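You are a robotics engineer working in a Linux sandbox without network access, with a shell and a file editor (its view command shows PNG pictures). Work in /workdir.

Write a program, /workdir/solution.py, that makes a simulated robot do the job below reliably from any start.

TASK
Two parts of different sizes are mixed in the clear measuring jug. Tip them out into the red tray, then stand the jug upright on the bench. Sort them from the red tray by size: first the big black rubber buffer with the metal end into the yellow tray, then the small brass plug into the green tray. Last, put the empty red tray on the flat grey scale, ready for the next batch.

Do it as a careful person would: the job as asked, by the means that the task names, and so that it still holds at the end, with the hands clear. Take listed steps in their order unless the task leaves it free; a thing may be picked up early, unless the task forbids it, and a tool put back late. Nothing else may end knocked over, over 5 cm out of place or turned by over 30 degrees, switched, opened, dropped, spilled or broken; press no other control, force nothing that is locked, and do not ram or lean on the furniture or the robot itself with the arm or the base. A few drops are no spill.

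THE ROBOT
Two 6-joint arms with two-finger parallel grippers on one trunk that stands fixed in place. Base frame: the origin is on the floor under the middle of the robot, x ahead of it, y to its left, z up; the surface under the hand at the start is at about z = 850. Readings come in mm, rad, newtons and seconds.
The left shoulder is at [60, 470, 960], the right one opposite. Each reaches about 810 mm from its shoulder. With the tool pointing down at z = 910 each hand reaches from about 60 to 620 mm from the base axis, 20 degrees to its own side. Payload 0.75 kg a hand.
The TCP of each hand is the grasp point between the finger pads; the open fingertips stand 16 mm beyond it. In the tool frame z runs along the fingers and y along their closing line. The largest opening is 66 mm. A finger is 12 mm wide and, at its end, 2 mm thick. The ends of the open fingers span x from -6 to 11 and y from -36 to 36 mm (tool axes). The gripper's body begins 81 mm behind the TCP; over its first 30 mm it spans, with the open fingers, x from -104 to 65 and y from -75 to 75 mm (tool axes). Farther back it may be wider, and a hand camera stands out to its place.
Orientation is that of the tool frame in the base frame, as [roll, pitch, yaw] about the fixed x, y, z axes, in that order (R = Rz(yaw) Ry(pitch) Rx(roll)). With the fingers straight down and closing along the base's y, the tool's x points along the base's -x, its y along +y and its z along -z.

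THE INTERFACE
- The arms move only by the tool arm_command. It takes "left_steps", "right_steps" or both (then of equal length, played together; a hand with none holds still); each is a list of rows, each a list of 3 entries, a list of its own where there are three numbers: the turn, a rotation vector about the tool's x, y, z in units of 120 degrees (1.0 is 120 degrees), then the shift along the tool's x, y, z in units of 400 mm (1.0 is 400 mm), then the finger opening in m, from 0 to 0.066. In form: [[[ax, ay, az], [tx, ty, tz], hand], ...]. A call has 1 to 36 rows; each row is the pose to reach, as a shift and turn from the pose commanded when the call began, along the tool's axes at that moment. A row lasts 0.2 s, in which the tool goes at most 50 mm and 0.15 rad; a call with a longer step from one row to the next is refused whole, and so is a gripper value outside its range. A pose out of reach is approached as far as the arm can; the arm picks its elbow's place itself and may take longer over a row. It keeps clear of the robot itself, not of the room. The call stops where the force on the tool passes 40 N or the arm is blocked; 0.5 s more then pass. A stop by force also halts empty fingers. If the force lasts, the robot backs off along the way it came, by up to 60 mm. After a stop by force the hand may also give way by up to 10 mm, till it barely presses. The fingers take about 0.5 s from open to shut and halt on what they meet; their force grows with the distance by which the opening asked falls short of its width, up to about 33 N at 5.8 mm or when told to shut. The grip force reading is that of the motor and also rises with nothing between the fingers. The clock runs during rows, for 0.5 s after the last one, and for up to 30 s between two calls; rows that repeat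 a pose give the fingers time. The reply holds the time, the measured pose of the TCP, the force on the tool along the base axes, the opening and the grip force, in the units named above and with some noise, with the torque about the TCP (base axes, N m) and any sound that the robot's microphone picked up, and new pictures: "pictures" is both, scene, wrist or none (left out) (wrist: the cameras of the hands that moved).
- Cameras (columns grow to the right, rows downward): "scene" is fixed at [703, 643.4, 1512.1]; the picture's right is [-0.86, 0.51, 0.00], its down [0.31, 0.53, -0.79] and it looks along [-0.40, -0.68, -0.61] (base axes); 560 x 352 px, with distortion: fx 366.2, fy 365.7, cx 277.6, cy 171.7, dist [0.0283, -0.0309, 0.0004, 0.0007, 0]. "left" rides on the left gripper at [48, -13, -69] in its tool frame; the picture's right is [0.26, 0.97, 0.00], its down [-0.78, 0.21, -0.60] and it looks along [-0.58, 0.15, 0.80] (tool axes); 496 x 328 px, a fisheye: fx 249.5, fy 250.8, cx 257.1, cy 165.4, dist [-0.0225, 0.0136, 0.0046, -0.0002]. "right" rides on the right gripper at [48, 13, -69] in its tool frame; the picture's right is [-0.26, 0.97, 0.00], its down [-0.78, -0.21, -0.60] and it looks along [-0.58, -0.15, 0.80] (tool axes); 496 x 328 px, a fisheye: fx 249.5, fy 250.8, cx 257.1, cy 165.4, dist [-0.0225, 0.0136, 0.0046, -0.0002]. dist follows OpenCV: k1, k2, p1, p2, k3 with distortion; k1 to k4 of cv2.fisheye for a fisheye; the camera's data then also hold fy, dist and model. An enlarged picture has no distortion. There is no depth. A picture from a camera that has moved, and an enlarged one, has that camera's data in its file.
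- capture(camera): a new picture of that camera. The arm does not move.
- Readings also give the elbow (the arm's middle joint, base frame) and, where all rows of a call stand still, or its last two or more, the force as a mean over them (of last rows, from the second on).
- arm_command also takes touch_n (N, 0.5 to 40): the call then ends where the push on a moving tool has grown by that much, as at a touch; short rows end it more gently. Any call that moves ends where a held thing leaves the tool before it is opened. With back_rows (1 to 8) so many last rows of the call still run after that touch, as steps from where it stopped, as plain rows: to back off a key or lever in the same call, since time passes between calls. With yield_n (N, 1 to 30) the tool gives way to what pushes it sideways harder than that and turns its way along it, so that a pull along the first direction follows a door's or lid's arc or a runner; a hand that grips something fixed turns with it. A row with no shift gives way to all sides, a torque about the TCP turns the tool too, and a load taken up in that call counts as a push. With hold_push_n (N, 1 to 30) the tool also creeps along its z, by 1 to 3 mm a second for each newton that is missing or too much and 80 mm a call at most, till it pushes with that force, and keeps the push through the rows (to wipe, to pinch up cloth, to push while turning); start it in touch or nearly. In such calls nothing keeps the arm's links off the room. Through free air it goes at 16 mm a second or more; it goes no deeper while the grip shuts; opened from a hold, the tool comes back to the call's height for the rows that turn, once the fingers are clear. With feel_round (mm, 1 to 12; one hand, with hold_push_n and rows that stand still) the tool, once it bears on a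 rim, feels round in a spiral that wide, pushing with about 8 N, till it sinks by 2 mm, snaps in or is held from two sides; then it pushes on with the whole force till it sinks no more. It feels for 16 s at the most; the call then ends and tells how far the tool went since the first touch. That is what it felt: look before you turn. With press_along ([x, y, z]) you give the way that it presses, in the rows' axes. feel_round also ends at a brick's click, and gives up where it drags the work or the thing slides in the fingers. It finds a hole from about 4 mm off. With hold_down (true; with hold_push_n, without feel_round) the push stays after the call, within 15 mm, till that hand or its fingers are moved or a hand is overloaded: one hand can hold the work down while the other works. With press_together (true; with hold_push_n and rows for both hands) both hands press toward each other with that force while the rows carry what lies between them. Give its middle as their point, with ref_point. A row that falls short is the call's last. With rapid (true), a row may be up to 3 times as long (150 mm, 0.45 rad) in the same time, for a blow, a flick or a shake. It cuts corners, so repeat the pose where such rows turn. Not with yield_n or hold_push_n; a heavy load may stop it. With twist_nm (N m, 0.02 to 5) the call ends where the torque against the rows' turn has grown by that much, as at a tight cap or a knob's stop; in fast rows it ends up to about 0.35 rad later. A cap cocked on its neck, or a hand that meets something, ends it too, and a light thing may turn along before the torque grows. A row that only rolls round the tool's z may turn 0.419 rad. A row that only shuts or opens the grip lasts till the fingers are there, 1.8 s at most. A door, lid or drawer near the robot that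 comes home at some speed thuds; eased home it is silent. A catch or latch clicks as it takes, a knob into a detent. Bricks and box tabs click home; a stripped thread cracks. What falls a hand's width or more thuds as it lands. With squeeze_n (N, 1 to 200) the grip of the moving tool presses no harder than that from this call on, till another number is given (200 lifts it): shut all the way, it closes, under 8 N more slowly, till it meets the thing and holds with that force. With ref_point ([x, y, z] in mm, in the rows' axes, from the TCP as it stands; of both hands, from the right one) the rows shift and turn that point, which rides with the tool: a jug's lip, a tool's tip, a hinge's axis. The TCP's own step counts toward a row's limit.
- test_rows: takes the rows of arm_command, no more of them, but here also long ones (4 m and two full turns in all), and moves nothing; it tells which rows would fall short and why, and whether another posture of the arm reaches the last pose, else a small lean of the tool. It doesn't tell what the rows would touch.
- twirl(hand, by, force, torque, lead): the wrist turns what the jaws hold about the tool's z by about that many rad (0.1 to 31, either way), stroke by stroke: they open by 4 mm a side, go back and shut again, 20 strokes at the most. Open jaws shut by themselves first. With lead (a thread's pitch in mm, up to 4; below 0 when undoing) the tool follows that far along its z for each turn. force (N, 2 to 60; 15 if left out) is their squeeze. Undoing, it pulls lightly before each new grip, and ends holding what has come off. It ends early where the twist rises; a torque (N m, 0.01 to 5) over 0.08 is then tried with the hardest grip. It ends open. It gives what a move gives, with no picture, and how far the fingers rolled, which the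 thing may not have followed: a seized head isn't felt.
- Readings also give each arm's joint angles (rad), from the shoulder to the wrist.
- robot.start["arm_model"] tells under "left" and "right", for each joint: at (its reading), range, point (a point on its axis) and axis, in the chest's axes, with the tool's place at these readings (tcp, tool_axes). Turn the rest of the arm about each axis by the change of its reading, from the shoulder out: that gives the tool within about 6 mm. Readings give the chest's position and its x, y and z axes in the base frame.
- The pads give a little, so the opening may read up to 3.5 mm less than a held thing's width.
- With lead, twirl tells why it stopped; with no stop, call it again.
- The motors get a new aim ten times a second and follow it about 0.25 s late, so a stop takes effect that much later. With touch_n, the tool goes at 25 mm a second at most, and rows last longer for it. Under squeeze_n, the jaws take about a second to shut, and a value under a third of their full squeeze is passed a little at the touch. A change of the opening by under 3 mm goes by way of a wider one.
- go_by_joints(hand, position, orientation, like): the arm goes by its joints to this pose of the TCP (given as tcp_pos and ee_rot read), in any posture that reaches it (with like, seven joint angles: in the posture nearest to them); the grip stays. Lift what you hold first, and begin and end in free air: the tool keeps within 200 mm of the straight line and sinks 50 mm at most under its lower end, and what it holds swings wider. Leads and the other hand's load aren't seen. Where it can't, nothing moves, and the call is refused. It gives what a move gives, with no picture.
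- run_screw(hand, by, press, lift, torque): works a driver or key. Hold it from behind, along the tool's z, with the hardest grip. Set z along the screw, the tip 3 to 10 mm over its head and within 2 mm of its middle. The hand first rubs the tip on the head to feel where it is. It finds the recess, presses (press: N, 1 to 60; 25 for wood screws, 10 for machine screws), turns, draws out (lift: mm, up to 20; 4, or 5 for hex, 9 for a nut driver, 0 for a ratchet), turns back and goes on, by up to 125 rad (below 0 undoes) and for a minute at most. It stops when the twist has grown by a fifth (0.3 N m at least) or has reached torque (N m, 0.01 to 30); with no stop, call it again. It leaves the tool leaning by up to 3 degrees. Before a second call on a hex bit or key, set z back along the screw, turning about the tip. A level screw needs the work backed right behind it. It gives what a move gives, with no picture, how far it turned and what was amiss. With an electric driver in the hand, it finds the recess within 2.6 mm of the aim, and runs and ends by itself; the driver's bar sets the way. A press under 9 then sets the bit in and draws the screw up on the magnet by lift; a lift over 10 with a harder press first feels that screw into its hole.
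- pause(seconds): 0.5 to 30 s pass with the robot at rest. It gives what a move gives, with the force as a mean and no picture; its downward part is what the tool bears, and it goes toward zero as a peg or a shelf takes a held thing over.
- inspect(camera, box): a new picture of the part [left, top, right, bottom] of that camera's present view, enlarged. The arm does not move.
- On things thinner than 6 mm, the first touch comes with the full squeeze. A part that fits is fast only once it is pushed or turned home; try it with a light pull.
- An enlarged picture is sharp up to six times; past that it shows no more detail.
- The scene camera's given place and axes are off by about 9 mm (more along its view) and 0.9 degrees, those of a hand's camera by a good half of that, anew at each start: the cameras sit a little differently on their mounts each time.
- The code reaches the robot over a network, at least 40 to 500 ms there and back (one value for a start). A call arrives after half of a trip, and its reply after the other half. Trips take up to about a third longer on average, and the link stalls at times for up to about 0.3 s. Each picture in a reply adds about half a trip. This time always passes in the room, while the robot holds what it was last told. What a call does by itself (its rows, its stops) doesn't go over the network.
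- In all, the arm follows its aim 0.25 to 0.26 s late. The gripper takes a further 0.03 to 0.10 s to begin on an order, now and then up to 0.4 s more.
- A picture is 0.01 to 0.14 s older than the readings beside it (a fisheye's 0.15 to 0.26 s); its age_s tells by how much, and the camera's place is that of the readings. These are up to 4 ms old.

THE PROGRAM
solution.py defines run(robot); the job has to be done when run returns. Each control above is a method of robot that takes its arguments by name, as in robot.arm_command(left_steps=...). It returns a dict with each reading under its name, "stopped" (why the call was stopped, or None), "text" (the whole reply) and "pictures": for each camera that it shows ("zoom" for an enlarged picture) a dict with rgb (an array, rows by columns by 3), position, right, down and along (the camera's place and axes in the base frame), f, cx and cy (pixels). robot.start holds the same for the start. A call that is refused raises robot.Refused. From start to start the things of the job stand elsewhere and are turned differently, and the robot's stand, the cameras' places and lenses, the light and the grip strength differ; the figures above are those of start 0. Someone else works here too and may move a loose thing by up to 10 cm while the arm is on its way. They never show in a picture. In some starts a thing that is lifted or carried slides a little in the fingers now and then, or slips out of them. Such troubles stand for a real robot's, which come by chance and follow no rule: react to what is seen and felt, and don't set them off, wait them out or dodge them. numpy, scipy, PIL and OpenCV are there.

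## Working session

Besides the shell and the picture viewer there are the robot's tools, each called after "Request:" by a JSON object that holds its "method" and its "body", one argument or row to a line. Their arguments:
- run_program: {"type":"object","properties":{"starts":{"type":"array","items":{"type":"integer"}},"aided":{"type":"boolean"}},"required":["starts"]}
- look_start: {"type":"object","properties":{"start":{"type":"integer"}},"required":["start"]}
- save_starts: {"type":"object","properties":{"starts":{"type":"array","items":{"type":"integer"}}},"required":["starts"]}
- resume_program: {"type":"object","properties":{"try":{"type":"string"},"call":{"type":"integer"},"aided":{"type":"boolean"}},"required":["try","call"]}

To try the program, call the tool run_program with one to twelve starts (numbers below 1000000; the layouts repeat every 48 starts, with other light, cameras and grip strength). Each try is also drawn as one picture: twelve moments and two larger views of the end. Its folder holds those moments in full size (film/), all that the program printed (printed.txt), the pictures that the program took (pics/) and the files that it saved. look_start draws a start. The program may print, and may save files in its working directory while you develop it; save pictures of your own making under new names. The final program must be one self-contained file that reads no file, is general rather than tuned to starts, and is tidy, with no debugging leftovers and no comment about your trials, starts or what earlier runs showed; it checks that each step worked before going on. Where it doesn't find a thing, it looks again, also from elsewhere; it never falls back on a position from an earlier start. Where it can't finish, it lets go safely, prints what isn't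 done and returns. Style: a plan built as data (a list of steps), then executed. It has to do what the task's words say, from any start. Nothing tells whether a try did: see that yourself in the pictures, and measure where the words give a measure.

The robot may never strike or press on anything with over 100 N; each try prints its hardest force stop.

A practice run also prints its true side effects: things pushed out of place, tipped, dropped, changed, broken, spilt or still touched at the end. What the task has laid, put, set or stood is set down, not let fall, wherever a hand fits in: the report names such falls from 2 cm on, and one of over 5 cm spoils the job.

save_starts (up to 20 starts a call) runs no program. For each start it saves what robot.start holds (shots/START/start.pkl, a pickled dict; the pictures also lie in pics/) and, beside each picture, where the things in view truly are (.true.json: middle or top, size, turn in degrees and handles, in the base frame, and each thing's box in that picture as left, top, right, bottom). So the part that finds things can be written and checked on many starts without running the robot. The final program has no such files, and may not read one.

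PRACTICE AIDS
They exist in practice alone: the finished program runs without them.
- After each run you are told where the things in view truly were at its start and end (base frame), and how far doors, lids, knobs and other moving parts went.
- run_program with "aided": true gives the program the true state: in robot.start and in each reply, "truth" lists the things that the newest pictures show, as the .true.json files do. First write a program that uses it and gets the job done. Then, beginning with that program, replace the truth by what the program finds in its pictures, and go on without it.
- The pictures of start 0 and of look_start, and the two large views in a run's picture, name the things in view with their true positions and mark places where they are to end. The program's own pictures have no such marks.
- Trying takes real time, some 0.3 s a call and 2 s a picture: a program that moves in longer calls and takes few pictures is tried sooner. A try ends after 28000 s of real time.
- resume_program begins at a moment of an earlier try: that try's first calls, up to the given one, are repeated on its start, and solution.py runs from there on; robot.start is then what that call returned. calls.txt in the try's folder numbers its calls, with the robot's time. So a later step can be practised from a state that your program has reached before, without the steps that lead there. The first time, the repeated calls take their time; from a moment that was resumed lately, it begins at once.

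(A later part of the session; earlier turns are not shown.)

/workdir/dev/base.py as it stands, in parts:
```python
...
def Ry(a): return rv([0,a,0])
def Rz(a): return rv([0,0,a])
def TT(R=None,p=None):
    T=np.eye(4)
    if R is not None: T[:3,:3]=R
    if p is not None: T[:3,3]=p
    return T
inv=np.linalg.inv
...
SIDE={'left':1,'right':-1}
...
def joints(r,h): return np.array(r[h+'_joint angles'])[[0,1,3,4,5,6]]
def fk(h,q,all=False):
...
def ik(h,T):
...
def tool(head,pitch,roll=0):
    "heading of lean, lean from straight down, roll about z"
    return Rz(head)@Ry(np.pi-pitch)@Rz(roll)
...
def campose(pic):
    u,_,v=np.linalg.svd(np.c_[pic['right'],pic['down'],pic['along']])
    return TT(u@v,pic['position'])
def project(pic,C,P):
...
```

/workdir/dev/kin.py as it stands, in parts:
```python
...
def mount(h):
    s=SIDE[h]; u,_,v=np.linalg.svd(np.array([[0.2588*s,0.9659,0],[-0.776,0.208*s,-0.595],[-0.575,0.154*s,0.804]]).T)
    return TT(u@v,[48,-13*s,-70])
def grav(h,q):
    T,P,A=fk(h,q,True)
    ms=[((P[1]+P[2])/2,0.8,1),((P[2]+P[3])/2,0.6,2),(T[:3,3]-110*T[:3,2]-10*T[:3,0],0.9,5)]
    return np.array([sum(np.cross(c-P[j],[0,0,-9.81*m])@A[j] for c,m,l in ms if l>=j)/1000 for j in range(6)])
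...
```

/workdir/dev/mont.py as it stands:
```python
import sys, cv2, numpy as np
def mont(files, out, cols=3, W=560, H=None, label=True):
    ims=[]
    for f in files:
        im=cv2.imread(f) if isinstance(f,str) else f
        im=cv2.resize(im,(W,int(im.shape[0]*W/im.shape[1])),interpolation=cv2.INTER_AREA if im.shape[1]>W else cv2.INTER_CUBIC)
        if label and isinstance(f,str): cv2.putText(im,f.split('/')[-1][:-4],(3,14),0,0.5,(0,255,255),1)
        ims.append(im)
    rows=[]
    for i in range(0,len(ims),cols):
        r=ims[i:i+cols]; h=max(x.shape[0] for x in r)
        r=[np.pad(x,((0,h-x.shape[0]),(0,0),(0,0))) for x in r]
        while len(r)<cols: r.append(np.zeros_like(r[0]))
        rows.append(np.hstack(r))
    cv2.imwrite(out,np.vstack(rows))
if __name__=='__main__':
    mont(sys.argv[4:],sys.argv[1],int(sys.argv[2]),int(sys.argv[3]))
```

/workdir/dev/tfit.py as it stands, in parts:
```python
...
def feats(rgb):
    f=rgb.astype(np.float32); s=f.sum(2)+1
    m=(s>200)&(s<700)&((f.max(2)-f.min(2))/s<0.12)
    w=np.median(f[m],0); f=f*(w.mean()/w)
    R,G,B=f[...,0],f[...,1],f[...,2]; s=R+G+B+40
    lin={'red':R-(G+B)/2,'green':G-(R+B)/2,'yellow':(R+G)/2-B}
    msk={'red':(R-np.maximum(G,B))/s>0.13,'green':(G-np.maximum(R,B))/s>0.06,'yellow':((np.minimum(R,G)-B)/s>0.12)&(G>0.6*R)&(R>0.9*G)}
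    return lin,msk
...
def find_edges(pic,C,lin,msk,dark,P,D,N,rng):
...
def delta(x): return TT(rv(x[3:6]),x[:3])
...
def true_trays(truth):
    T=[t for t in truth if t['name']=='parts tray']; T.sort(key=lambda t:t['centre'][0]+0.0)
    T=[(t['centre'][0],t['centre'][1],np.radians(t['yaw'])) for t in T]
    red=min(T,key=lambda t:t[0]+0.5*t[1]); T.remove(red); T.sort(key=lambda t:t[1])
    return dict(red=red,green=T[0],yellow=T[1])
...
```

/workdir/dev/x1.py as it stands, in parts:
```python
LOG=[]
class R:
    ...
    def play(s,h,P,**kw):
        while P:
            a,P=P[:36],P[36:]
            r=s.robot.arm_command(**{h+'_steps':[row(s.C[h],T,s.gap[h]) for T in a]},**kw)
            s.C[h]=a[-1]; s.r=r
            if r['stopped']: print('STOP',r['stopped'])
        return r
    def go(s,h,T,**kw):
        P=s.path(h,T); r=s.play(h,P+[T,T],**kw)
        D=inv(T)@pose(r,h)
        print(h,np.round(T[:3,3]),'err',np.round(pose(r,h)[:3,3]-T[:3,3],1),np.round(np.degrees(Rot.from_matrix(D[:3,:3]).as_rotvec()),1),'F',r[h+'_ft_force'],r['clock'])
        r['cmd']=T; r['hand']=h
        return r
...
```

```bash
cd /workdir/dev; cat > lays.py <<'E'
from tfit import *
import json
def truth(i):
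    th={}
    for c in ['scene','left','right']:
        for t in json.load(open(f'/workdir/shots/{i}/pics/000_{c}.true.json'))['things']:
            th[(t['name'],tuple(t.get('centre',t.get('top'))))]=t
    return list(th.values())
def layout(tr):
    d=true_trays(tr)
    for t in tr:
        if t['name']=='measuring jug': a=np.radians(t['yaw']+180); d['jug']=(t['centre'][0]+14*np.cos(a),t['centre'][1]+14*np.sin(a),a)
        if t['name']=='flat scale pan': d['pan']=(t['top'][0],t['top'][1],np.radians(t['yaw']))
    return d
LAY=[layout(truth(i)) for i in range(48)]
E
cat > feas.py <<'E'
from lays import *
def jugT(x,y,a,z=850,th=0): return TT(Rz(a)@Ry(th),[x,y,z])   # jug x -> spout
def grip(p,roll): return TT(tool(-np.pi/2,np.pi/2-p,roll),[-95,0,90])
for name,roll in (('A',0),('B',np.pi)):
  for p in (0,15,30,45):
    G=grip(np.radians(p),roll); Q=[[],[]]; 
    for d in LAY:
        S=ik('left',jugT(*d['jug'])@G)
        for q in S: Q[int(q[4]<0)].append(np.degrees(q))
    for k in (0,1):
        if Q[k]: print(name,p,'branch',k,len(Q[k]),np.min(Q[k],0).round(),np.max(Q[k],0).round())
def pourpath(d,psi,G,br):
    out=[]
    for th in np.radians(np.arange(0,141,10)):
        Rm=Rz(psi)@Ry(th); lip=Rm@[70,0,145]
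        low=min((Rm@[47,0,0])[2],lip[2])
        J=TT(Rm,np.array([d['red'][0]-lip[0],d['red'][1]-lip[1],895-low]))
        S=[q for q in ik('left',J@G) if int(q[4]<0)==br]
        if not S: return None
        out.append(S[0])
    out=np.array(out)
    if abs(np.diff(out,axis=0)).max()>0.6: return None
    return out
for name,roll in (('A',0),('B',np.pi)):
  for p in (0,15,30,45):
   for br in (0,1):
    G=grip(np.radians(p),roll)
    print(name,p,br,[ (psi,sum(pourpath(d,np.radians(psi),G,br) is not None for d in LAY)) for psi in range(-90,121,15)])
E
python feas.py
```

```text
A 0 branch 0 48 [  55.   20.  100. -122.   74.  138.] [ 91.  37. 139. -89.  91. 159.]
A 0 branch 1 48 [ 55.  20. 100.  58. -91. -42.] [ 91.  37. 139.  91. -74. -21.]
A 15 branch 0 48 [  54.    9.  100. -110.   57.  128.] [ 90.  31. 139. -81.  78. 147.]
A 15 branch 1 48 [ 54.   9. 100.  70. -78. -52.] [ 90.  31. 139.  99. -57. -33.]
A 30 branch 0 48 [ 51.   1.  96. -89.  43. 113.] [ 86.  26. 136. -68.  68. 131.]
A 30 branch 1 48 [ 51.   1.  96.  91. -68. -67.] [ 86.  26. 136. 112. -43. -49.]
A 45 branch 0 48 [ 48.  -4.  91. -60.  38.  89.] [ 81.  24. 132. -51.  63. 112.]
A 45 branch 1 48 [ 48.  -4.  91. 120. -63. -91.] [ 81.  24. 132. 129. -38. -68.]
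B 0 branch 0 48 [  55.   20.  100. -122.   74.  -42.] [ 91.  37. 139. -89.  91. -21.]
B 0 branch 1 48 [ 55.  20. 100.  58. -91. 138.] [ 91.  37. 139.  91. -74. 159.]
B 15 branch 0 48 [  54.    9.  100. -110.   57.  -52.] [ 90.  31. 139. -81.  78. -33.]
B 15 branch 1 48 [ 54.   9. 100.  70. -78. 128.] [ 90.  31. 139.  99. -57. 147.]
B 30 branch 0 48 [ 51.   1.  96. -89.  43. -67.] [ 86.  26. 136. -68.  68. -49.]
B 30 branch 1 48 [ 51.   1.  96.  91. -68. 113.] [ 86.  26. 136. 112. -43. 131.]
B 45 branch 0 48 [ 48.  -4.  91. -60.  38. -91.] [ 81.  24. 132. -51.  63. -68.]
B 45 branch 1 48 [ 48.  -4.  91. 120. -63.  89.] [ 81.  24. 132. 129. -38. 112.]
A 0 0 [(-90, 0), (-75, 0), (-60, 1), (-45, 20), (-30, 36), (-15, 47), (0, 48), (15, 1), (30, 0), (45, 0), (60, 0), (75, 0), (90, 0), (105, 0), (120, 0)]
A 0 1 [(-90, 0), (-75, 0), (-60, 0), (-45, 0), (-30, 0), (-15, 0), (0, 0), (15, 21), (30, 48), (45, 48), (60, 43), (75, 26), (90, 4), (105, 0), (120, 0)]
A 15 0 [(-90, 0), (-75, 0), (-60, 0), (-45, 6), (-30, 26), (-15, 42), (0, 48), (15, 4), (30, 0), (45, 0), (60, 0), (75, 0), (90, 0), (105, 0), (120, 0)]
A 15 1 [(-90, 0), (-75, 0), (-60, 0), (-45, 0), (-30, 0), (-15, 0), (0, 0), (15, 24), (30, 47), (45, 48), (60, 43), (75, 28), (90, 5), (105, 0), (120, 0)]
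A 30 0 [(-90, 0), (-75, 0), (-60, 0), (-45, 0), (-30, 10), (-15, 33), (0, 40), (15, 4), (30, 1), (45, 0), (60, 0), (75, 0), (90, 0), (105, 0), (120, 0)]
A 30 1 [(-90, 0), (-75, 0), (-60, 0), (-45, 0), (-30, 0), (-15, 0), (0, 0), (15, 0), (30, 0), (45, 0), (60, 23), (75, 24), (90, 2), (105, 0), (120, 0)]
A 45 0 [(-90, 0), (-75, 0), (-60, 0), (-45, 0), (-30, 0), (-15, 19), (0, 36), (15, 47), (30, 48), (45, 9), (60, 0), (75, 0), (90, 0), (105, 0), (120, 0)]
A 45 1 [(-90, 0), (-75, 0), (-60, 0), (-45, 0), (-30, 0), (-15, 0), (0, 0), (15, 0), (30, 0), (45, 0), (60, 0), (75, 0), (90, 0), (105, 0), (120, 0)]
B 0 0 [(-90, 0), (-75, 0), (-60, 0), (-45, 0), (-30, 0), (-15, 0), (0, 0), (15, 0), (30, 0), (45, 43), (60, 43), (75, 26), (90, 4), (105, 0), (120, 0)]
B 0 1 [(-90, 0), (-75, 0), (-60, 0), (-45, 20), (-30, 36), (-15, 47), (0, 48), (15, 1), (30, 0), (45, 0), (60, 0), (75, 0), (90, 0), (105, 0), (120, 0)]
B 15 0 [(-90, 0), (-75, 0), (-60, 0), (-45, 0), (-30, 0), (-15, 0), (0, 0), (15, 0), (30, 0), (45, 5), (60, 42), (75, 28), (90, 5), (105, 0), (120, 0)]
B 15 1 [(-90, 0), (-75, 0), (-60, 0), (-45, 0), (-30, 25), (-15, 42), (0, 48), (15, 4), (30, 0), (45, 0), (60, 0), (75, 0), (90, 0), (105, 0), (120, 0)]
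B 30 0 [(-90, 0), (-75, 0), (-60, 0), (-45, 0), (-30, 0), (-15, 0), (0, 0), (15, 0), (30, 0), (45, 0), (60, 11), (75, 24), (90, 2), (105, 0), (120, 0)]
B 30 1 [(-90, 0), (-75, 0), (-60, 0), (-45, 0), (-30, 0), (-15, 32), (0, 40), (15, 4), (30, 0), (45, 0), (60, 0), (75, 0), (90, 0), (105, 0), (120, 0)]
B 45 0 [(-90, 0), (-75, 0), (-60, 0), (-45, 0), (-30, 0), (-15, 0), (0, 0), (15, 0), (30, 0), (45, 0), (60, 0), (75, 0), (90, 0), (105, 0), (120, 0)]
B 45 1 [(-90, 0), (-75, 0), (-60, 0), (-45, 0), (-30, 0), (-15, 0), (0, 26), (15, 3), (30, 0), (45, 0), (60, 0), (75, 0), (90, 0), (105, 0), (120, 0)]
```

```bash
cd /workdir/dev; cat > fr.py <<'E'
from kin import *
import matplotlib
E
python -c "import matplotlib" ; cat > fr.py <<'E'
from kin import *
X=[]
for run in ('005_start15','005_start3'):
    L=[r for r in pickle.load(open(f'../runs/{run}/log.pkl','rb')) if 'cmd' in r]
    qc=np.array([min(ik('left',r['cmd']),key=lambda q:abs(q-joints(r,'left')).sum()) for r in L]); qm=np.array([joints(r,'left') for r in L])
    for i in range(1,len(L)): X.append((qc[i]-qc[i-1],qm[i]-qc[i],grav('left',qc[i])))
d,e,g=map(np.array,zip(*X))
for j in range(6):
    for s in (1,-1):
        m=d[:,j]*s>0.05
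        A=np.c_[np.ones(m.sum()),g[m,j]]; c=np.linalg.lstsq(A,e[m,j],rcond=None)[0]
        print(j,s,m.sum(),'mean mrad %.1f sd %.1f'%(e[m,j].mean()*1e3,e[m,j].std()*1e3),'fit',c*1e3,'res %.1f'%((e[m,j]-A@c).std()*1e3),'g %.2f..%.2f'%(g[m,j].min(),g[m,j].max()))
E
python fr.py
```

```text
0 1 25 mean mrad -1.1 sd 1.5 fit [-1.09  0.  ] res 1.5 g 0.00..0.00
0 -1 22 mean mrad 2.9 sd 1.5 fit [2.86 0.  ] res 1.5 g 0.00..0.00
1 1 42 mean mrad -4.4 sd 3.9 fit [-31.3   3.6] res 3.2 g 5.77..8.52
1 -1 26 mean mrad 31.1 sd 5.1 fit [-2.66  5.55] res 2.5 g 5.07..7.52
2 1 26 mean mrad -9.0 sd 4.0 fit [-15.5    1.69] res 4.0 g 3.51..3.95
2 -1 41 mean mrad 1.9 sd 7.0 fit [ 2.55 -0.18] res 7.0 g 3.37..3.98Traceback (most recent call last):
  File "<string>", line 1, in <module>
    import matplotlib
ModuleNotFoundError: No module named 'matplotlib'
/workdir/dev/fr.py:12: RuntimeWarning: Mean of empty slice.
  print(j,s,m.sum(),'mean mrad %.1f sd %.1f'%(e[m,j].mean()*1e3,e[m,j].std()*1e3),'fit',c*1e3,'res %.1f'%((e[m,j]-A@c).std()*1e3),'g %.2f..%.2f'%(g[m,j].min(),g[m,j].max()))
numpy/_core/_methods.py:144: RuntimeWarning: invalid value encountered in scalar divide
  ret = ret.dtype.type(ret / rcount)
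numpy/_core/_methods.py:222: RuntimeWarning: Degrees of freedom <= 0 for slice
  ret = _var(a, axis=axis, dtype=dtype, out=out, ddof=ddof,
numpy/_core/_methods.py:180: RuntimeWarning: invalid value encountered in divide
  arrmean = um.true_divide(arrmean, div, out=arrmean,
numpy/_core/_methods.py:214: RuntimeWarning: invalid value encountered in scalar divide
  ret = ret.dtype.type(ret / rcount)
Traceback (most recent call last):
  File "/workdir/dev/fr.py", line 12, in <module>
    print(j,s,m.sum(),'mean mrad %.1f sd %.1f'%(e[m,j].mean()*1e3,e[m,j].std()*1e3),'fit',c*1e3,'res %.1f'%((e[m,j]-A@c).std()*1e3),'g %.2f..%.2f'%(g[m,j].min(),g[m,j].max()))
                                                                                                                                                    ~~~~~~~~~~^^
ValueError: zero-size array to reduction operation minimum which has no identity
```

```bash
cd /workdir; sed -n '1,/^def run/p' dev/x1.py | head -n -1 | sed "s/^        print(h,np.round.*$//" > dev/xr.py; cat > dev/x2.py <<'E'
def run(robot):
    B=R(robot); rng=np.random.default_rng(1)
    LOG.append(robot.start)
    tr={t['name']:t for t in robot.start['truth']}
    jug=np.array(tr['measuring jug']['centre'])+[0,14,0]; pan=np.array(tr['flat scale pan']['top'])
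    def zoom(h,box,tag):
        r=robot.inspect(camera=h,box=box); r['tag']=tag; r['hand']=h; r['state']={k:v for k,v in B.r.items() if k!='pictures'}; LOG.append(r)
    for k,(d,ln,ro) in enumerate((((-30,0,180),0,0),((-60,-40,170),0.1,0.9),((0,20,160),0,-0.9))):
        LOG.append(B.go('right',TT(tool(0.6,ln,ro),pan+d),pictures='wrist')); zoom('right',[110,0,390,200],'scale')
    B.go('right',TT(tool(0.3,0.3),[200,-400,1000]))
    for g in (66,44,22,0,66):
        B.gap['right']=g; B.play('right',[B.C['right']]*4); zoom('right',[140,60,390,300],'finger')
    B.go('left',TT(tool(-0.3,0.3),[200,400,1080]))
    for g in (66,44,22,0,66):
        B.gap['left']=g; B.play('left',[B.C['left']]*4); zoom('left',[120,60,370,300],'finger')
    B.go('left',TT(tool(-0.6,0.3,0),[jug[0]-40,jug[1]+20,1120]))
    for d,hd,ln in (((-20,-60,1120),-0.3,0.8),((0,-95,1080),0,1.05),((-60,-95,1060),0,1.05),((20,-200,1060),-0.2,1.05),((100,-150,1080),-0.3,1.05),((-70,-95,1020),0,1.05),((-70,-95,985),0,1.05)):
        LOG.append(B.go('left',TT(tool(hd,ln,np.pi),np.r_[jug[:2]+d[:2],d[2]]),pictures='wrist')); zoom('left',[110,0,390,220],'jug')
    for P in (jug,pan):
        s=robot.start['pictures']['scene']; u=project(s,campose(s),P)[0]; w=140*s['f']/np.linalg.norm(P-s['position'])
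        zoom('scene',[int(max(0,u[0]-w)),int(max(0,u[1]-w)),int(min(559,u[0]+w)),int(min(351,u[1]+w))],'scene')
    pickle.dump(LOG,open('log.pkl','wb'))
E
cat dev/base.py dev/xr.py dev/x2.py > solution.py
```

```text
(no output)
```

Request:
{"method": "run_program", "body": {
  "starts": [15,3],
  "aided": true
}}

```text
start 15: the program ran to its end; ended at 51 s after 45 calls; force stops 0; side effects: none; picture: runs/006_start15/film.png
truly, at the start (base frame, mm): measuring jug middle [361.0, 235.0, 922.0], turned -90.0 degrees; parts tray middle [387.0, -9.0, 867.0], turned -86.0 degrees; packing top top [600.0, 95.0, 850.0], turned -90.0 degrees; rubber buffer middle [361.0, 230.0, 879.0], turned -90.0 degrees; parts tray middle [555.0, 155.0, 867.0], turned 85.0 degrees; brass plug middle [361.0, 270.0, 869.0], turned -90.0 degrees; parts tray middle [551.0, -33.0, 867.0], turned -1.0 degrees; flat scale pan top [419.0, -200.0, 868.0], turned -90.0 degrees; flat scale middle [401.0, -200.0, 859.0], turned -90.0 degrees; flat scale tare button middle [315.0, -255.0, 869.0], slid to -0.0 (shut 0.0, open 2.0)
truly, at the end (base frame, mm): measuring jug middle [361.0, 235.0, 922.0], turned -90.0 degrees; parts tray middle [387.0, -9.0, 867.0], turned -86.0 degrees; packing top top [600.0, 95.0, 850.0], turned -90.0 degrees; rubber buffer middle [361.0, 230.0, 879.0], turned -90.0 degrees; parts tray middle [555.0, 155.0, 867.0], turned 85.0 degrees; brass plug middle [361.0, 270.0, 869.0], turned -90.0 degrees; parts tray middle [551.0, -33.0, 867.0], turned -1.0 degrees; flat scale pan top [419.0, -200.0, 868.0], turned -90.0 degrees; flat scale tare button middle [315.0, -255.0, 869.0], slid to -0.0 (shut 0.0, open 2.0); emergency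 stop button middle [490.0, -475.0, 920.0], slid to 0.0 (shut 0.0, open 8.0); flat scale middle [401.0, -200.0, 859.0], turned -90.0 degrees; reset button middle [490.0, -543.0, 901.0], slid to -0.0 (shut 0.0, open 4.0); stop button middle [490.0, -611.0, 901.0], slid to -0.0 (shut 0.0, open 4.0); main switch middle [560.0, -475.0, 908.0], turned to 90.0 degrees (shut 0.0, open 90.0); roller direction switch middle [560.0, -543.0, 907.0], turned to 90.0 degrees (shut 0.0, open 90.0); start button middle [490.0, -679.0, 901.0], slid to -0.0 (shut 0.0, open 4.0)
truly, parts that move: flat scale tare button slides from 0 (shut) to 2 (open) mm: -0 at the start, -0 to -0 on the way, -0 at the end; emergency stop button slides from 0 (shut) to 8 (open) mm: 0 at the start, 0 to 0 on the way, 0 at the end; main switch turns from 0 (shut) to 90 (open) degrees: 90 at the start, 90 to 90 on the way, 90 at the end; reset button slides from 0 (shut) to 4 (open) mm: -0 at the start, -0 to -0 on the way, -0 at the end; roller direction switch turns from 0 (shut) to 90 (open) degrees: 90 at the start, 90 to 90 on the way, 90 at the end; print button slides from 0 (shut) to 4 (open) mm: -0 at the start, -0 to -0 on the way, -0 at the end; read button slides from 0 (shut) to 4 (open) mm: -0 at the start, -0 to -0 on the way, -0 at the end; stop button slides from 0 (shut) to 4 (open) mm: -0 at the start, -0 to -0 on the way, -0 at the end

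start 3: the program ran to its end; ended at 69 s after 45 calls; force stops 0; side effects: none; picture: runs/006_start3/film.png
truly, at the start (base frame, mm): measuring jug middle [320.0, 194.0, 922.0], turned -90.0 degrees; parts tray middle [350.0, -27.0, 867.0], turned 56.0 degrees; packing top top [600.0, 95.0, 850.0], turned -90.0 degrees; rubber buffer middle [320.0, 189.0, 879.0], turned -90.0 degrees; parts tray middle [510.0, 173.0, 867.0], turned -18.0 degrees; brass plug middle [320.0, 229.0, 869.0], turned -90.0 degrees; parts tray middle [556.0, -21.0, 867.0], turned -106.0 degrees; flat scale pan top [378.0, -241.0, 868.0], turned -90.0 degrees; flat scale middle [360.0, -241.0, 859.0], turned -90.0 degrees; flat scale tare button middle [274.0, -296.0, 869.0], slid to -0.0 (shut 0.0, open 2.0)
truly, at the end (base frame, mm): measuring jug middle [320.0, 194.0, 922.0], turned -90.0 degrees; parts tray middle [350.0, -27.0, 867.0], turned 56.0 degrees; packing top top [600.0, 95.0, 850.0], turned -90.0 degrees; rubber buffer middle [320.0, 189.0, 879.0], turned -90.0 degrees; parts tray middle [510.0, 173.0, 867.0], turned -18.0 degrees; brass plug middle [320.0, 229.0, 869.0], turned -90.0 degrees; parts tray middle [556.0, -21.0, 867.0], turned -106.0 degrees; flat scale pan top [378.0, -241.0, 868.0], turned -90.0 degrees; flat scale tare button middle [274.0, -296.0, 869.0], slid to -0.0 (shut 0.0, open 2.0); flat scale middle [360.0, -241.0, 859.0], turned -90.0 degrees; emergency stop button middle [490.0, -475.0, 920.0], slid to 0.0 (shut 0.0, open 8.0); reset button middle [490.0, -543.0, 901.0], slid to -0.0 (shut 0.0, open 4.0); stop button middle [490.0, -611.0, 901.0], slid to -0.0 (shut 0.0, open 4.0); main switch middle [560.0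, -475.0, 908.0], turned to 90.0 degrees (shut 0.0, open 90.0); roller direction switch middle [560.0, -543.0, 907.0], turned to 90.0 degrees (shut 0.0, open 90.0); start button middle [490.0, -679.0, 901.0], slid to -0.0 (shut 0.0, open 4.0)
truly, parts that move: flat scale tare button slides from 0 (shut) to 2 (open) mm: -0 at the start, -0 to -0 on the way, -0 at the end; emergency stop button slides from 0 (shut) to 8 (open) mm: 0 at the start, 0 to 0 on the way, 0 at the end; main switch turns from 0 (shut) to 90 (open) degrees: 90 at the start, 90 to 90 on the way, 90 at the end; reset button slides from 0 (shut) to 4 (open) mm: -0 at the start, -0 to -0 on the way, -0 at the end; read button slides from 0 (shut) to 4 (open) mm: -0 at the start, -0 to -0 on the way, -0 at the end; roller direction switch turns from 0 (shut) to 90 (open) degrees: 90 at the start, 90 to 90 on the way, 90 at the end; stop button slides from 0 (shut) to 4 (open) mm: -0 at the start, -0 to -0 on the way, -0 at the end; mode switch turns from 0 (shut) to 90 (open) degrees: 0 at the start, 0 to 0 on the way, 0 at the end
```

```bash
cd /workdir/dev; python - <<'E'
from mont import *
import pickle
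L=pickle.load(open('../runs/006_start3/log.pkl','rb'))
Z=lambda t:[r['pictures']['zoom']['rgb'][:,:,::-1].copy() for r in L if r.get('tag')==t]
F=Z('finger'); J=Z('jug')
mont([F[5],F[7],F[8],Z('scale')[0],J[0],J[1],J[2],J[5],J[6],J[3],Z('scale')[1],Z('scene')[0]],'m.png',4,450)
E
```

```text
(no output)
```

View /workdir/dev/m.png

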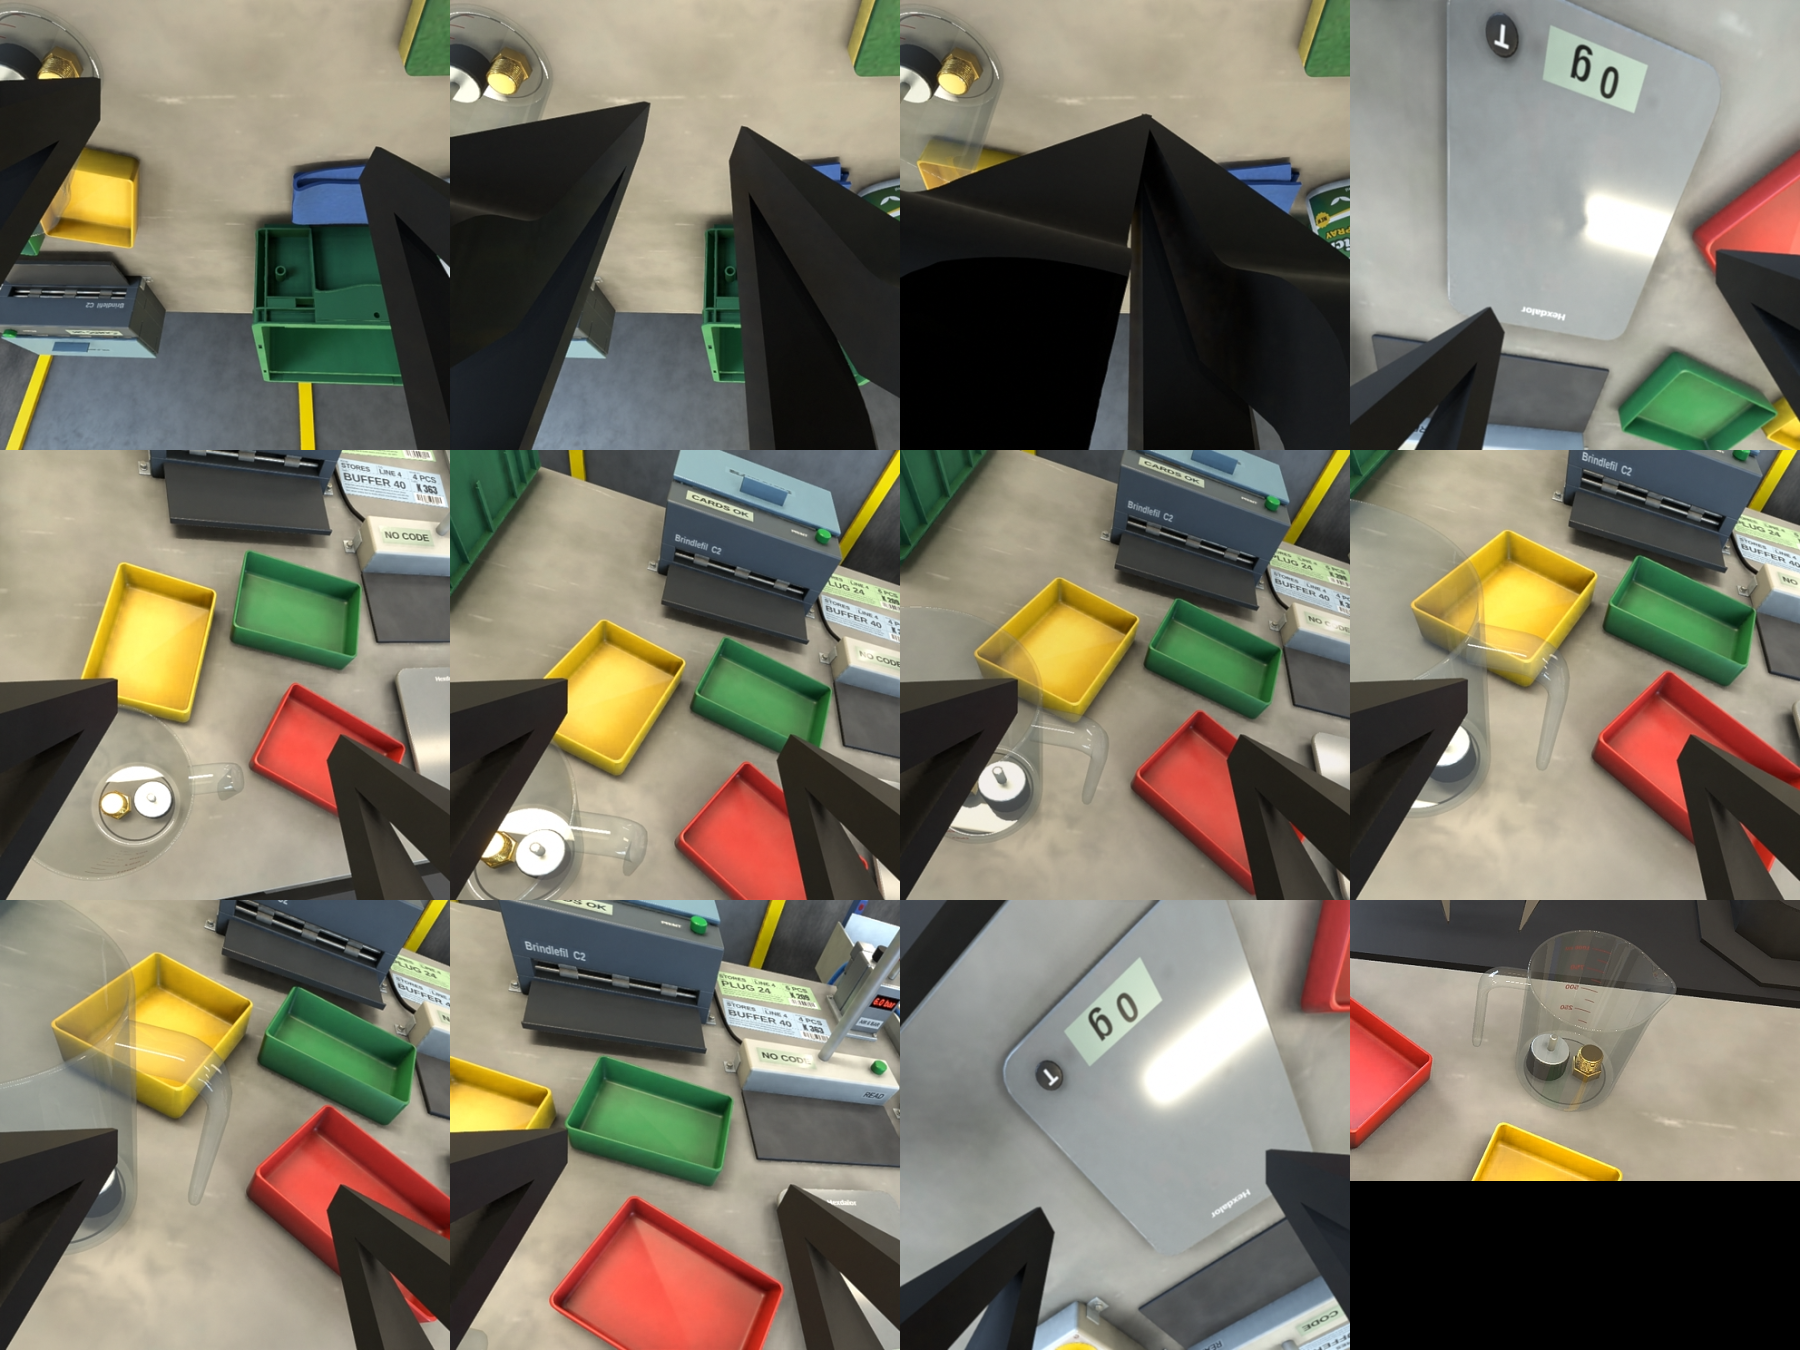

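```bash
cd /workdir/dev; cat > fing.py <<'E'
from kin import *
from mont import mont
def snap(img,u,n,reach,sign=1):
    s=np.arange(-reach-1,reach+1.01,0.5); g=u[:,None]+s[None,:,None]*n[:,None]
    v=map_coordinates(img,[g[...,1],g[...,0]],order=1,cval=np.nan)
    gr=np.nan_to_num((v[:,2:]-v[:,:-2])*sign); i=gr.argmax(1); r=np.arange(len(u))
    ok=(i>0)&(i<gr.shape[1]-1)&np.isfinite(v).all(1); i=np.clip(i,1,gr.shape[1]-2)
    a,b,c=gr[r,i-1],gr[r,i],gr[r,i+1]
    return ok,b,u+(s[1:-1][i]+0.5*np.clip(0.5*(a-c)/np.minimum(a-2*b+c,-1e-6),-1,1))[:,None]*n
def fpts(g,gap):
    xa,xb,zt,t,dx1,dy1,dx3,dy3,y0=g; P=[];D=[];N=[]
    for s in (1,-1):
        y=gap/2+y0
        for u in np.linspace(3,22,8): P.append([xa+dx1*u,s*(y+t+dy1*u),zt-u]); D.append([dx1,s*dy1,-1]); N.append([1,0,0])
        if gap>40:
            for u in np.linspace(0.2,0.8,6): P.append([xa+(xb-xa)*u,s*y,zt]); D.append([1,0,0]); N.append([0,0,1])
            for u in np.linspace(3,35,8): P.append([xb+dx3*u,s*(y+dy3*u),zt-u]); D.append([dx3,s*dy3,-1]); N.append([-1,0,0])
    return np.array(P),np.array(D),np.array(N)
def normals(pic,C,P,D,N):
    u=project(pic,C,P); t=project(pic,C,P+D*.3)-u; t/=np.linalg.norm(t,axis=1,keepdims=True)+1e-9
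    n=np.c_[t[:,1],-t[:,0]]; n*=np.sign(((project(pic,C,P+N*.3)-u)*n).sum(1))[:,None]
    return u,n
if __name__=='__main__':
    data=[]
    for k,run in enumerate(('006_start15','006_start3')):
        for r in pickle.load(open(f'../runs/{run}/log.pkl','rb')):
            if r.get('tag')=='finger': data.append(((k,r['hand']),r['pictures']['zoom'],r['state'][r['hand']+'_finger_gap']))
    print([d[2] for d in data])
    for i in range(48):
        s=pickle.load(open(f'../shots/{i}/start.pkl','rb'))
        for h in SIDE: data.append(((100+i,h),s['pictures'][h],s[h+'_finger_gap']))
    keys=sorted({d[0] for d in data}); m={k:np.zeros(6) for k in keys}
    g=np.array([6,-6,16,1.5,0.25,0.5,-0.1,0.03,0.])
    imgs=[cv2.GaussianBlur(np.log(d[1]['rgb'].astype(np.float32).mean(2)+30),(0,0),0.8) for d in data]
    def masks(pic): return (pic['rgb'].mean(2)<90).astype(np.float32)
    # coarse: grid search on the mount shift
    def score(k,x):
        S=0
        for d,im in zip(data,imgs):
            if d[0]!=k: continue
            u,n=normals(d[1],mount(k[1])@delta(x),*fpts(g,d[2])); w=d[1]['f']/100
            f=lambda p: map_coordinates(im,p.T[::-1],order=1,mode='nearest')
            S+=np.clip(f(u+w*n)-f(u-w*n),-1,0.7).sum()
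        return S
    for k in keys:
        G=[np.array([a,b,c,0,0,0.]) for a in range(-9,10,3) for b in range(-9,10,3) for c in (-8,-4,0,4,8)]
        m[k]=max(G,key=lambda x:score(k,x))
    for it,reach in enumerate((10,8,6,4,3,2,2)):
        obs=[]
        for d,im in zip(data,imgs):
            u,n=normals(d[1],mount(d[0][1])@delta(m[d[0]]),*fpts(g,d[2])); ok,b,e=snap(im,u,n,reach*d[1]['f']/250); obs.append((ok&(b>0.1),e,n))
        def rk(k,x,g):
            return np.concatenate([((project(d[1],mount(k[1])@delta(x),fpts(g,d[2])[0])-e)*n).sum(1)[ok]*250/d[1]['f']/0.3 for d,(ok,e,n) in zip(data,obs) if d[0]==k]+[x[:3]/4,x[3:]/0.007])
        for _ in range(3):
            H=np.zeros((9,9)); bb=np.zeros(9); keep={}
            for k in keys:
                z=np.r_[m[k],g]; r0=rk(k,z[:6],z[6:]); J=np.array([(rk(k,(z+e)[:6],(z+e)[6:])-r0)/1e-4 for e in np.eye(15)*1e-4]).T
                w=1/(1+(r0/reach)**2); w[-6:]=1; A=J.T@(J*w[:,None]); b=J.T@(w*r0); Ai=inv(A[:6,:6])
                H+=A[6:,6:]-A[6:,:6]@Ai@A[:6,6:]; bb+=b[6:]-A[6:,:6]@Ai@b[:6]; keep[k]=(Ai,A[:6,6:],b[:6],np.median(abs(r0))*.3)
            dg=-np.linalg.solve(H+np.eye(9)*1e-3,bb); g=g+dg
            for k in keys: Ai,B_,b,_=keep[k]; m[k]=m[k]-Ai@(b+B_@dg)
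        print(reach,g,np.median([v[3] for v in keep.values()]))
    print(np.sqrt(np.diag(inv(H))))
    for k in keys[:4]: print(k,m[k][:3],np.degrees(m[k][3:]),keep[k][3])
    for h in SIDE:
        M=np.array([m[k] for k in keys if k[1]==h]); print(h,M.mean(0)[:3],M.std(0)[:3],np.degrees(M.std(0)[3:]),abs(M).max(0)[:3])
    print([ (k,round(v[3],1)) for k,v in keep.items() if v[3]>0.5])
    pickle.dump((g,m),open('fing.pkl','wb'))
E
time python fing.py
```

```text
[66.2, 43.9, 22.1, 0.0, 66.2, 66.0, 43.9, 21.9, 0.1, 66.0, 65.9, 44.1, 21.8, 0.0, 66.1, 66.0, 44.0, 22.1, 0.0, 66.1]
10 [ 8.9  -1.34 15.04  0.55  0.21  0.39 -0.3   0.07 -0.31] 0.16734691589059603
8 [ 8.58 -1.3  15.22  0.83  0.21  0.4  -0.33  0.08 -0.23] 0.11932586435087708
6 [ 8.56 -1.32 15.24  0.86  0.21  0.4  -0.33  0.08 -0.22] 0.11139895433575588
4 [ 8.53 -1.36 15.3   0.88  0.21  0.4  -0.33  0.08 -0.19] 0.10532592269085869
3 [ 8.49 -1.39 15.36  0.95  0.21  0.4  -0.33  0.08 -0.17] 0.10451040037073542
2 [ 8.37 -1.46 15.47  1.15  0.21  0.4  -0.33  0.08 -0.12] 0.10435971901459457
2 [ 8.33 -1.47 15.47  1.26  0.21  0.39 -0.33  0.08 -0.12] 0.10151775703589572
[0.41 0.41 0.42 0.11 0.   0.01 0.   0.   0.04]
(0, 'left') [-0.44 -2.03 -4.02] [ 0.21 -0.45  0.42] 0.16518635012318886
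(0, 'right') [ 0.93  0.09 -8.38] [-0.05 -0.18  0.3 ] 0.17424102716063444
(1, 'left') [2.74 0.97 9.77] [-0.08  0.39  0.32] 0.21840028893693045
(1, 'right') [-3.84 -1.75 10.78] [-0.19 -0.09  0.24] 0.14650632474171882
left [ 0.13  0.27 -0.53] [2.83 2.61 5.72] [0.29 0.28 0.39] [ 6.17  7.47 11.89]
right [-0.85 -0.06  0.69] [3.14 2.62 6.22] [0.26 0.27 0.52] [ 7.47  6.25 12.27]
[]
real	0m59.806s
user	0m58.799s
sys	0m0.819s
```

```bash
cd /workdir/dev; cat > full.py <<'E'
from fing import *
FG=np.array([8.3,-1.5,15.5,1.3,.21,.39,-.33,.08,-.1])
def tray_pts(t,eye,sh,step=8):
    ex,rt,H,rb,exb=sh; Rm=Rz(t[2]); c=np.array([t[0],t[1],850.]); P=[];D=[];N=[];B=[]
    for n,d,off,half in (((1,0),(0,1),85,60),((-1,0),(0,1),85,60),((0,1),(1,0),60,85),((0,-1),(1,0),60,85)):
        n=Rm@[*n,0]; d=Rm@[*d,0]; a=(eye-c)@n-off; low=a>0
        v=np.array([eye[2]-(850 if low else 885),-a]); v/=np.linalg.norm(v)
        o,z,r=(off+exb-rb,rb,rb) if low else (off+ex-rt,H-rt,rt)
        u=np.linspace(-half+12,half-12,int(2*half/step))[:,None]
        P.append(c+n*(o+r*v[0])+d*u+[0,0,z+r*v[1]]); D.append(d+0*u); N.append(n+0*u); B.append(low+0*u[:,0])
    return np.vstack(P),np.vstack(D),np.vstack(N),np.concatenate(B)
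def load(st):
    V=[]; 
    for run in (f'005_start{st}',f'006_start{st}'):
        L=pickle.load(open(f'../runs/{run}/log.pkl','rb')); last=None
        for r in L[1:]:
            if 'left_tcp_pos' in r: last=r
            state=r.get('state',last); h=r.get('hand','left')
            if h=='scene' or r.get('tag')=='finger': continue
            pic=r['pictures'].get('zoom') or r['pictures'][h]
            V.append(dict(h=h,pic=pic,q=joints(state,h),gap=state[h+'_finger_gap'],tag=r.get('tag'),run=run[:3]))
    return V,true_trays(L[0]['truth']),L[0]['truth']
def cam(v,x):
    a=x[v['h']]; q=v['q']
    if 'F' not in v: v['F']=inv(fk(v['h'],q))@campose(v['pic']); v['g']=grav(v['h'],q)
    return fk(v['h'],q+a[:6]+a[12:18]*v['g']+a[18:24]*np.tanh(v['g']/0.05))@v['F']@delta(a[6:12])
if __name__=='__main__':
  g0,m0=pickle.load(open('fing.pkl','rb'))
  for k,st in enumerate((15,3)):
    V,tr,truth=load(st); V=[v for i,v in enumerate(V) if v['run']=='006' or i%3==0 or 'model' not in v['pic']]
    for v in V:
        lin,msk=feats(v['pic']['rgb']); v['lin']={a:cv2.GaussianBlur(b,(0,0),0.7) for a,b in lin.items()}; v['msk']={a:b.astype(np.float32) for a,b in msk.items()}; v['dark']=(v['pic']['rgb'].max(2)<60).astype(np.float32)
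    z=np.zeros(48+9+5); z[6:12]=m0[(k,'left')]; z[30:36]=m0[(k,'right')]; z[57:]=[0,2,35,3,0]; z0=z.copy()
    def un(z): return dict(left=z[:24],right=z[24:48]),{n:np.array(tr[n])+z[48+3*i:51+3*i] for i,n in enumerate(tr)},z[57:]
    def sig(extra): return np.r_[np.tile(np.r_[[.04]*6,[.7]*3,[.005]*3,[extra*.003]*3,[extra*.02]*3,[1e-6]*3,[extra*.01+1e-6]*3]+1e-7,2),np.tile([.4,.4,.006],3),[1,2,2,2,2]]
    for reach,fs,extra in ((30,8,0),(15,3,0),(6,1,0),(3,.5,0),(3,.5,0),(3,.5,1)):
        x,T,sh=un(z); obs=[]
        for v in V:
            C=cam(v,x); o=[]
            for n,t in T.items():
                P,D,N,B=tray_pts(t,C[:3,3],sh); gd,u,nn=find_edges(v['pic'],C,v['lin'][n],v['msk'][n],v['dark'],P,D,N,reach*v['pic']['f']/250); o.append((n,gd,u[gd],nn[gd],B[gd],C[:3,3]))
            obs.append(o)
        def res(z,raw=False):
            x,T,sh=un(z); R=[];Bs=[]
            for v,o in zip(V,obs):
                C=cam(v,x); P=np.vstack([tray_pts(T[n],eye,sh)[0][gd] for n,gd,u,nn,B,eye in o]); B=np.concatenate([a[4] for a in o])
                R.append(((project(v['pic'],C,P)-np.vstack([a[2] for a in o]))*np.vstack([a[3] for a in o])).sum(1)*250/v['pic']['f']); Bs.append(B)
            if raw: return R,Bs
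            return np.concatenate(R)/(1+np.concatenate(Bs))
        for _ in range(2):
            r0=res(z); S=sig(extra); J=np.array([(res(z+e*S*.01)-r0)/.01 for e in np.eye(len(z))]).T
            w=1/(1+(r0/fs)**2)/(2*fs)**2
            z=z-S*np.linalg.solve(J.T@(J*w[:,None])+np.eye(len(z)),J.T@(w*r0)+(z-z0)/S)
        if reach==3:
            R,Bs=res(z,True); x,T,sh=un(z)
            print(st,extra,'shape',sh,'top',np.median(abs(np.concatenate(R)[np.concatenate(Bs)==0])).round(2),'bot',np.median(abs(np.concatenate(R)[np.concatenate(Bs)==1])).round(2))
            print('   ',' '.join(f"{v['h'][0]}{v['run'][2]}:{np.median(abs(r)) if len(r) else -1:.2f}" for v,r in zip(V,R)))
    for h in x: print(h,'off',np.degrees(x[h][:6]),'mount',x[h][6:9]-m0[(k,h)][:3],'comp',np.degrees(x[h][12:18]),'play',np.degrees(x[h][21:]))
    pickle.dump(([dict(h=v['h'],pic=v['pic'],C=cam(v,x),tag=v['tag']) for v in V],truth),open(f'cal{st}.pkl','wb'))
E
time python full.py
```

```text
15 0 shape [ 0.13  2.93 36.95  7.9  -1.38] top 0.29 bot 0.57
    l5:0.57 l5:0.43 l5:0.39 l5:0.54 l5:0.28 l5:0.39 l5:0.18 l5:0.38 l5:0.17 l5:0.36 l5:0.34 l5:0.89 l5:0.35 l5:0.31 l5:0.40 l5:0.43 r6:0.20 r6:0.35 r6:0.24 r6:0.66 r6:0.31 r6:0.28 l6:0.29 l6:0.38 l6:0.72 l6:0.25 l6:0.35 l6:0.18 l6:0.28 l6:0.30 l6:0.42 l6:0.58 l6:0.40 l6:0.31 l6:0.60 l6:0.31
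15 0 shape [ 0.14  3.06 37.09  8.02 -1.33] top 0.29 bot 0.54
    l5:0.54 l5:0.41 l5:0.43 l5:0.54 l5:0.27 l5:0.37 l5:0.18 l5:0.40 l5:0.17 l5:0.35 l5:0.33 l5:0.83 l5:0.36 l5:0.31 l5:0.39 l5:0.41 r6:0.19 r6:0.29 r6:0.27 r6:0.56 r6:0.31 r6:0.25 l6:0.30 l6:0.34 l6:0.74 l6:0.24 l6:0.36 l6:0.18 l6:0.29 l6:0.28 l6:0.38 l6:0.54 l6:0.37 l6:0.35 l6:0.56 l6:0.33
15 1 shape [ 0.2   2.6  36.54  7.68 -1.19] top 0.26 bot 0.54
    l5:0.48 l5:0.28 l5:0.47 l5:0.35 l5:0.29 l5:0.27 l5:0.17 l5:0.51 l5:0.19 l5:0.44 l5:0.36 l5:0.63 l5:0.25 l5:0.22 l5:0.40 l5:0.34 r6:0.18 r6:0.26 r6:0.29 r6:0.59 r6:0.30 r6:0.26 l6:0.25 l6:0.29 l6:0.74 l6:0.27 l6:0.41 l6:0.21 l6:0.31 l6:0.27 l6:0.43 l6:0.56 l6:0.40 l6:0.24 l6:0.59 l6:0.27
left off [ 0.09 -0.75  0.62  0.17 -0.8  -2.52] mount [-0.42  0.12 -0.88] comp [ 0.    0.05 -0.07  0.18  0.13 -0.07] play [-0.01  0.03 -0.13]
right off [ 1.98 -1.23  1.67 -2.42 -3.32  2.33] mount [ 0.65 -0.45 -0.15] comp [ 0.    0.03  0.03  0.02 -0.34 -0.01] play [ 0.09 -0.35 -0.04]
3 0 shape [ 0.16  0.99 33.27  2.55 -0.79] top 0.24 bot 0.34
    l5:0.24 l5:0.18 l5:0.19 l5:0.59 l5:0.33 l5:0.31 l5:0.12 l5:0.63 l5:0.21 l5:0.42 l5:0.30 l5:0.22 l5:0.19 l5:0.32 l5:0.19 l5:0.59 r6:0.23 r6:0.28 r6:0.22 r6:0.72 r6:0.32 r6:0.34 l6:0.27 l6:0.26 l6:0.35 l6:0.19 l6:0.26 l6:0.23 l6:0.28 l6:0.11 l6:0.50 l6:0.23 l6:0.50 l6:0.36 l6:0.18 l6:0.37
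3 0 shape [ 0.16  0.97 33.23  2.55 -0.77] top 0.23 bot 0.33
    l5:0.25 l5:0.20 l5:0.19 l5:0.59 l5:0.35 l5:0.30 l5:0.13 l5:0.61 l5:0.20 l5:0.42 l5:0.28 l5:0.21 l5:0.19 l5:0.32 l5:0.19 l5:0.58 r6:0.22 r6:0.29 r6:0.18 r6:0.66 r6:0.33 r6:0.32 l6:0.26 l6:0.24 l6:0.36 l6:0.18 l6:0.26 l6:0.22 l6:0.28 l6:0.12 l6:0.51 l6:0.21 l6:0.50 l6:0.35 l6:0.18 l6:0.37
3 1 shape [ 0.25  0.91 33.08  2.27 -0.71] top 0.2 bot 0.36
    l5:0.22 l5:0.18 l5:0.17 l5:0.69 l5:0.24 l5:0.34 l5:0.17 l5:0.57 l5:0.20 l5:0.36 l5:0.19 l5:0.22 l5:0.17 l5:0.31 l5:0.18 l5:0.52 r6:0.23 r6:0.25 r6:0.13 r6:0.49 r6:0.30 r6:0.34 l6:0.29 l6:0.21 l6:0.40 l6:0.18 l6:0.26 l6:0.20 l6:0.27 l6:0.12 l6:0.41 l6:0.14 l6:0.48 l6:0.37 l6:0.20 l6:0.30
left off [ 0.57  0.43  0.17 -2.15  0.25  0.07] mount [-0.33  0.17 -0.33] comp [ 0.   -0.02 -0.08  0.15  0.09 -0.02] play [-0.02 -0.03 -0.02]
right off [-1.34 -2.1   2.17  4.37 -2.57  1.63] mount [ 0.25 -0.15  0.02] comp [ 0.    0.08  0.03 -0.01 -0.35 -0.  ] play [ 0.1 -0.3 -0. ]
real	2m24.325s
user	2m9.899s
sys	0m1.322s
```

```bash
cd /workdir/dev; cat > jv.py <<'E'
from fing import *
def ortho(v,o,a,b,ra,rb,k=5):
    A,B=np.meshgrid(np.arange(*ra,1/k),np.arange(rb[1],rb[0],-1/k)); P=o+A[...,None]*a+B[...,None]*b
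    u=project(v['pic'],v['C'],P).reshape(*A.shape,2).astype(np.float32)
    im=cv2.remap(v['pic']['rgb'][:,:,::-1],u[...,0],u[...,1],cv2.INTER_CUBIC)
    im=np.clip((im.astype(float)-np.median(im))*2+140,0,255).astype(np.uint8)
    for x in range(int(np.ceil(ra[0]/10))*10,ra[1],10):
        for y in range(int(np.ceil(rb[0]/10))*10,rb[1],10):
            p=(int((x-ra[0])*k),int((rb[1]-y)*k)); cv2.circle(im,p,1,(255,0,0),-1)
            if x%50==0 and y%50==0: cv2.putText(im,f'{x},{y}',p,0,0.4,(0,0,255),1)
    return im
if __name__=='__main__':
    V,truth=pickle.load(open('cal3.pkl','rb')); J=[v for v in V if v['tag']=='jug']
    c=np.array([320,194+14,850.]); X,Y,Z=np.eye(3)
    ims=[ortho(J[6],c,Y,Z,(-120,0),(20,160),4),ortho(J[5],c,Y,Z,(-120,0),(20,160),4),ortho(J[2],c,Y,Z,(-120,0),(20,160),4),ortho(J[0],c+145*Z,Y,X,(-120,90),(-70,70),4),ortho(J[0],c+4*Z,Y,X,(-70,70),(-70,70),4)]
    print([j['C'][:3,3]-c for j in J])
    top=np.hstack(ims[:3]); bot=np.hstack(ims[3:]); bot=np.pad(bot,((0,0),(0,top.shape[1]-bot.shape[1]),(0,0)))
    cv2.imwrite('m.png',np.vstack([top,bot]))
E
python jv.py
```

```text
[array([-34.83, -47.83, 351.42]), array([-37.  , -89.11, 302.18]), array([-95.8 , -92.07, 282.38]), array([ -16.86, -187.53,  281.1 ]), array([  69.83, -143.69,  287.76]), array([-105.59,  -95.75,  233.29]), array([-105.65,  -90.99,  210.92])]
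```

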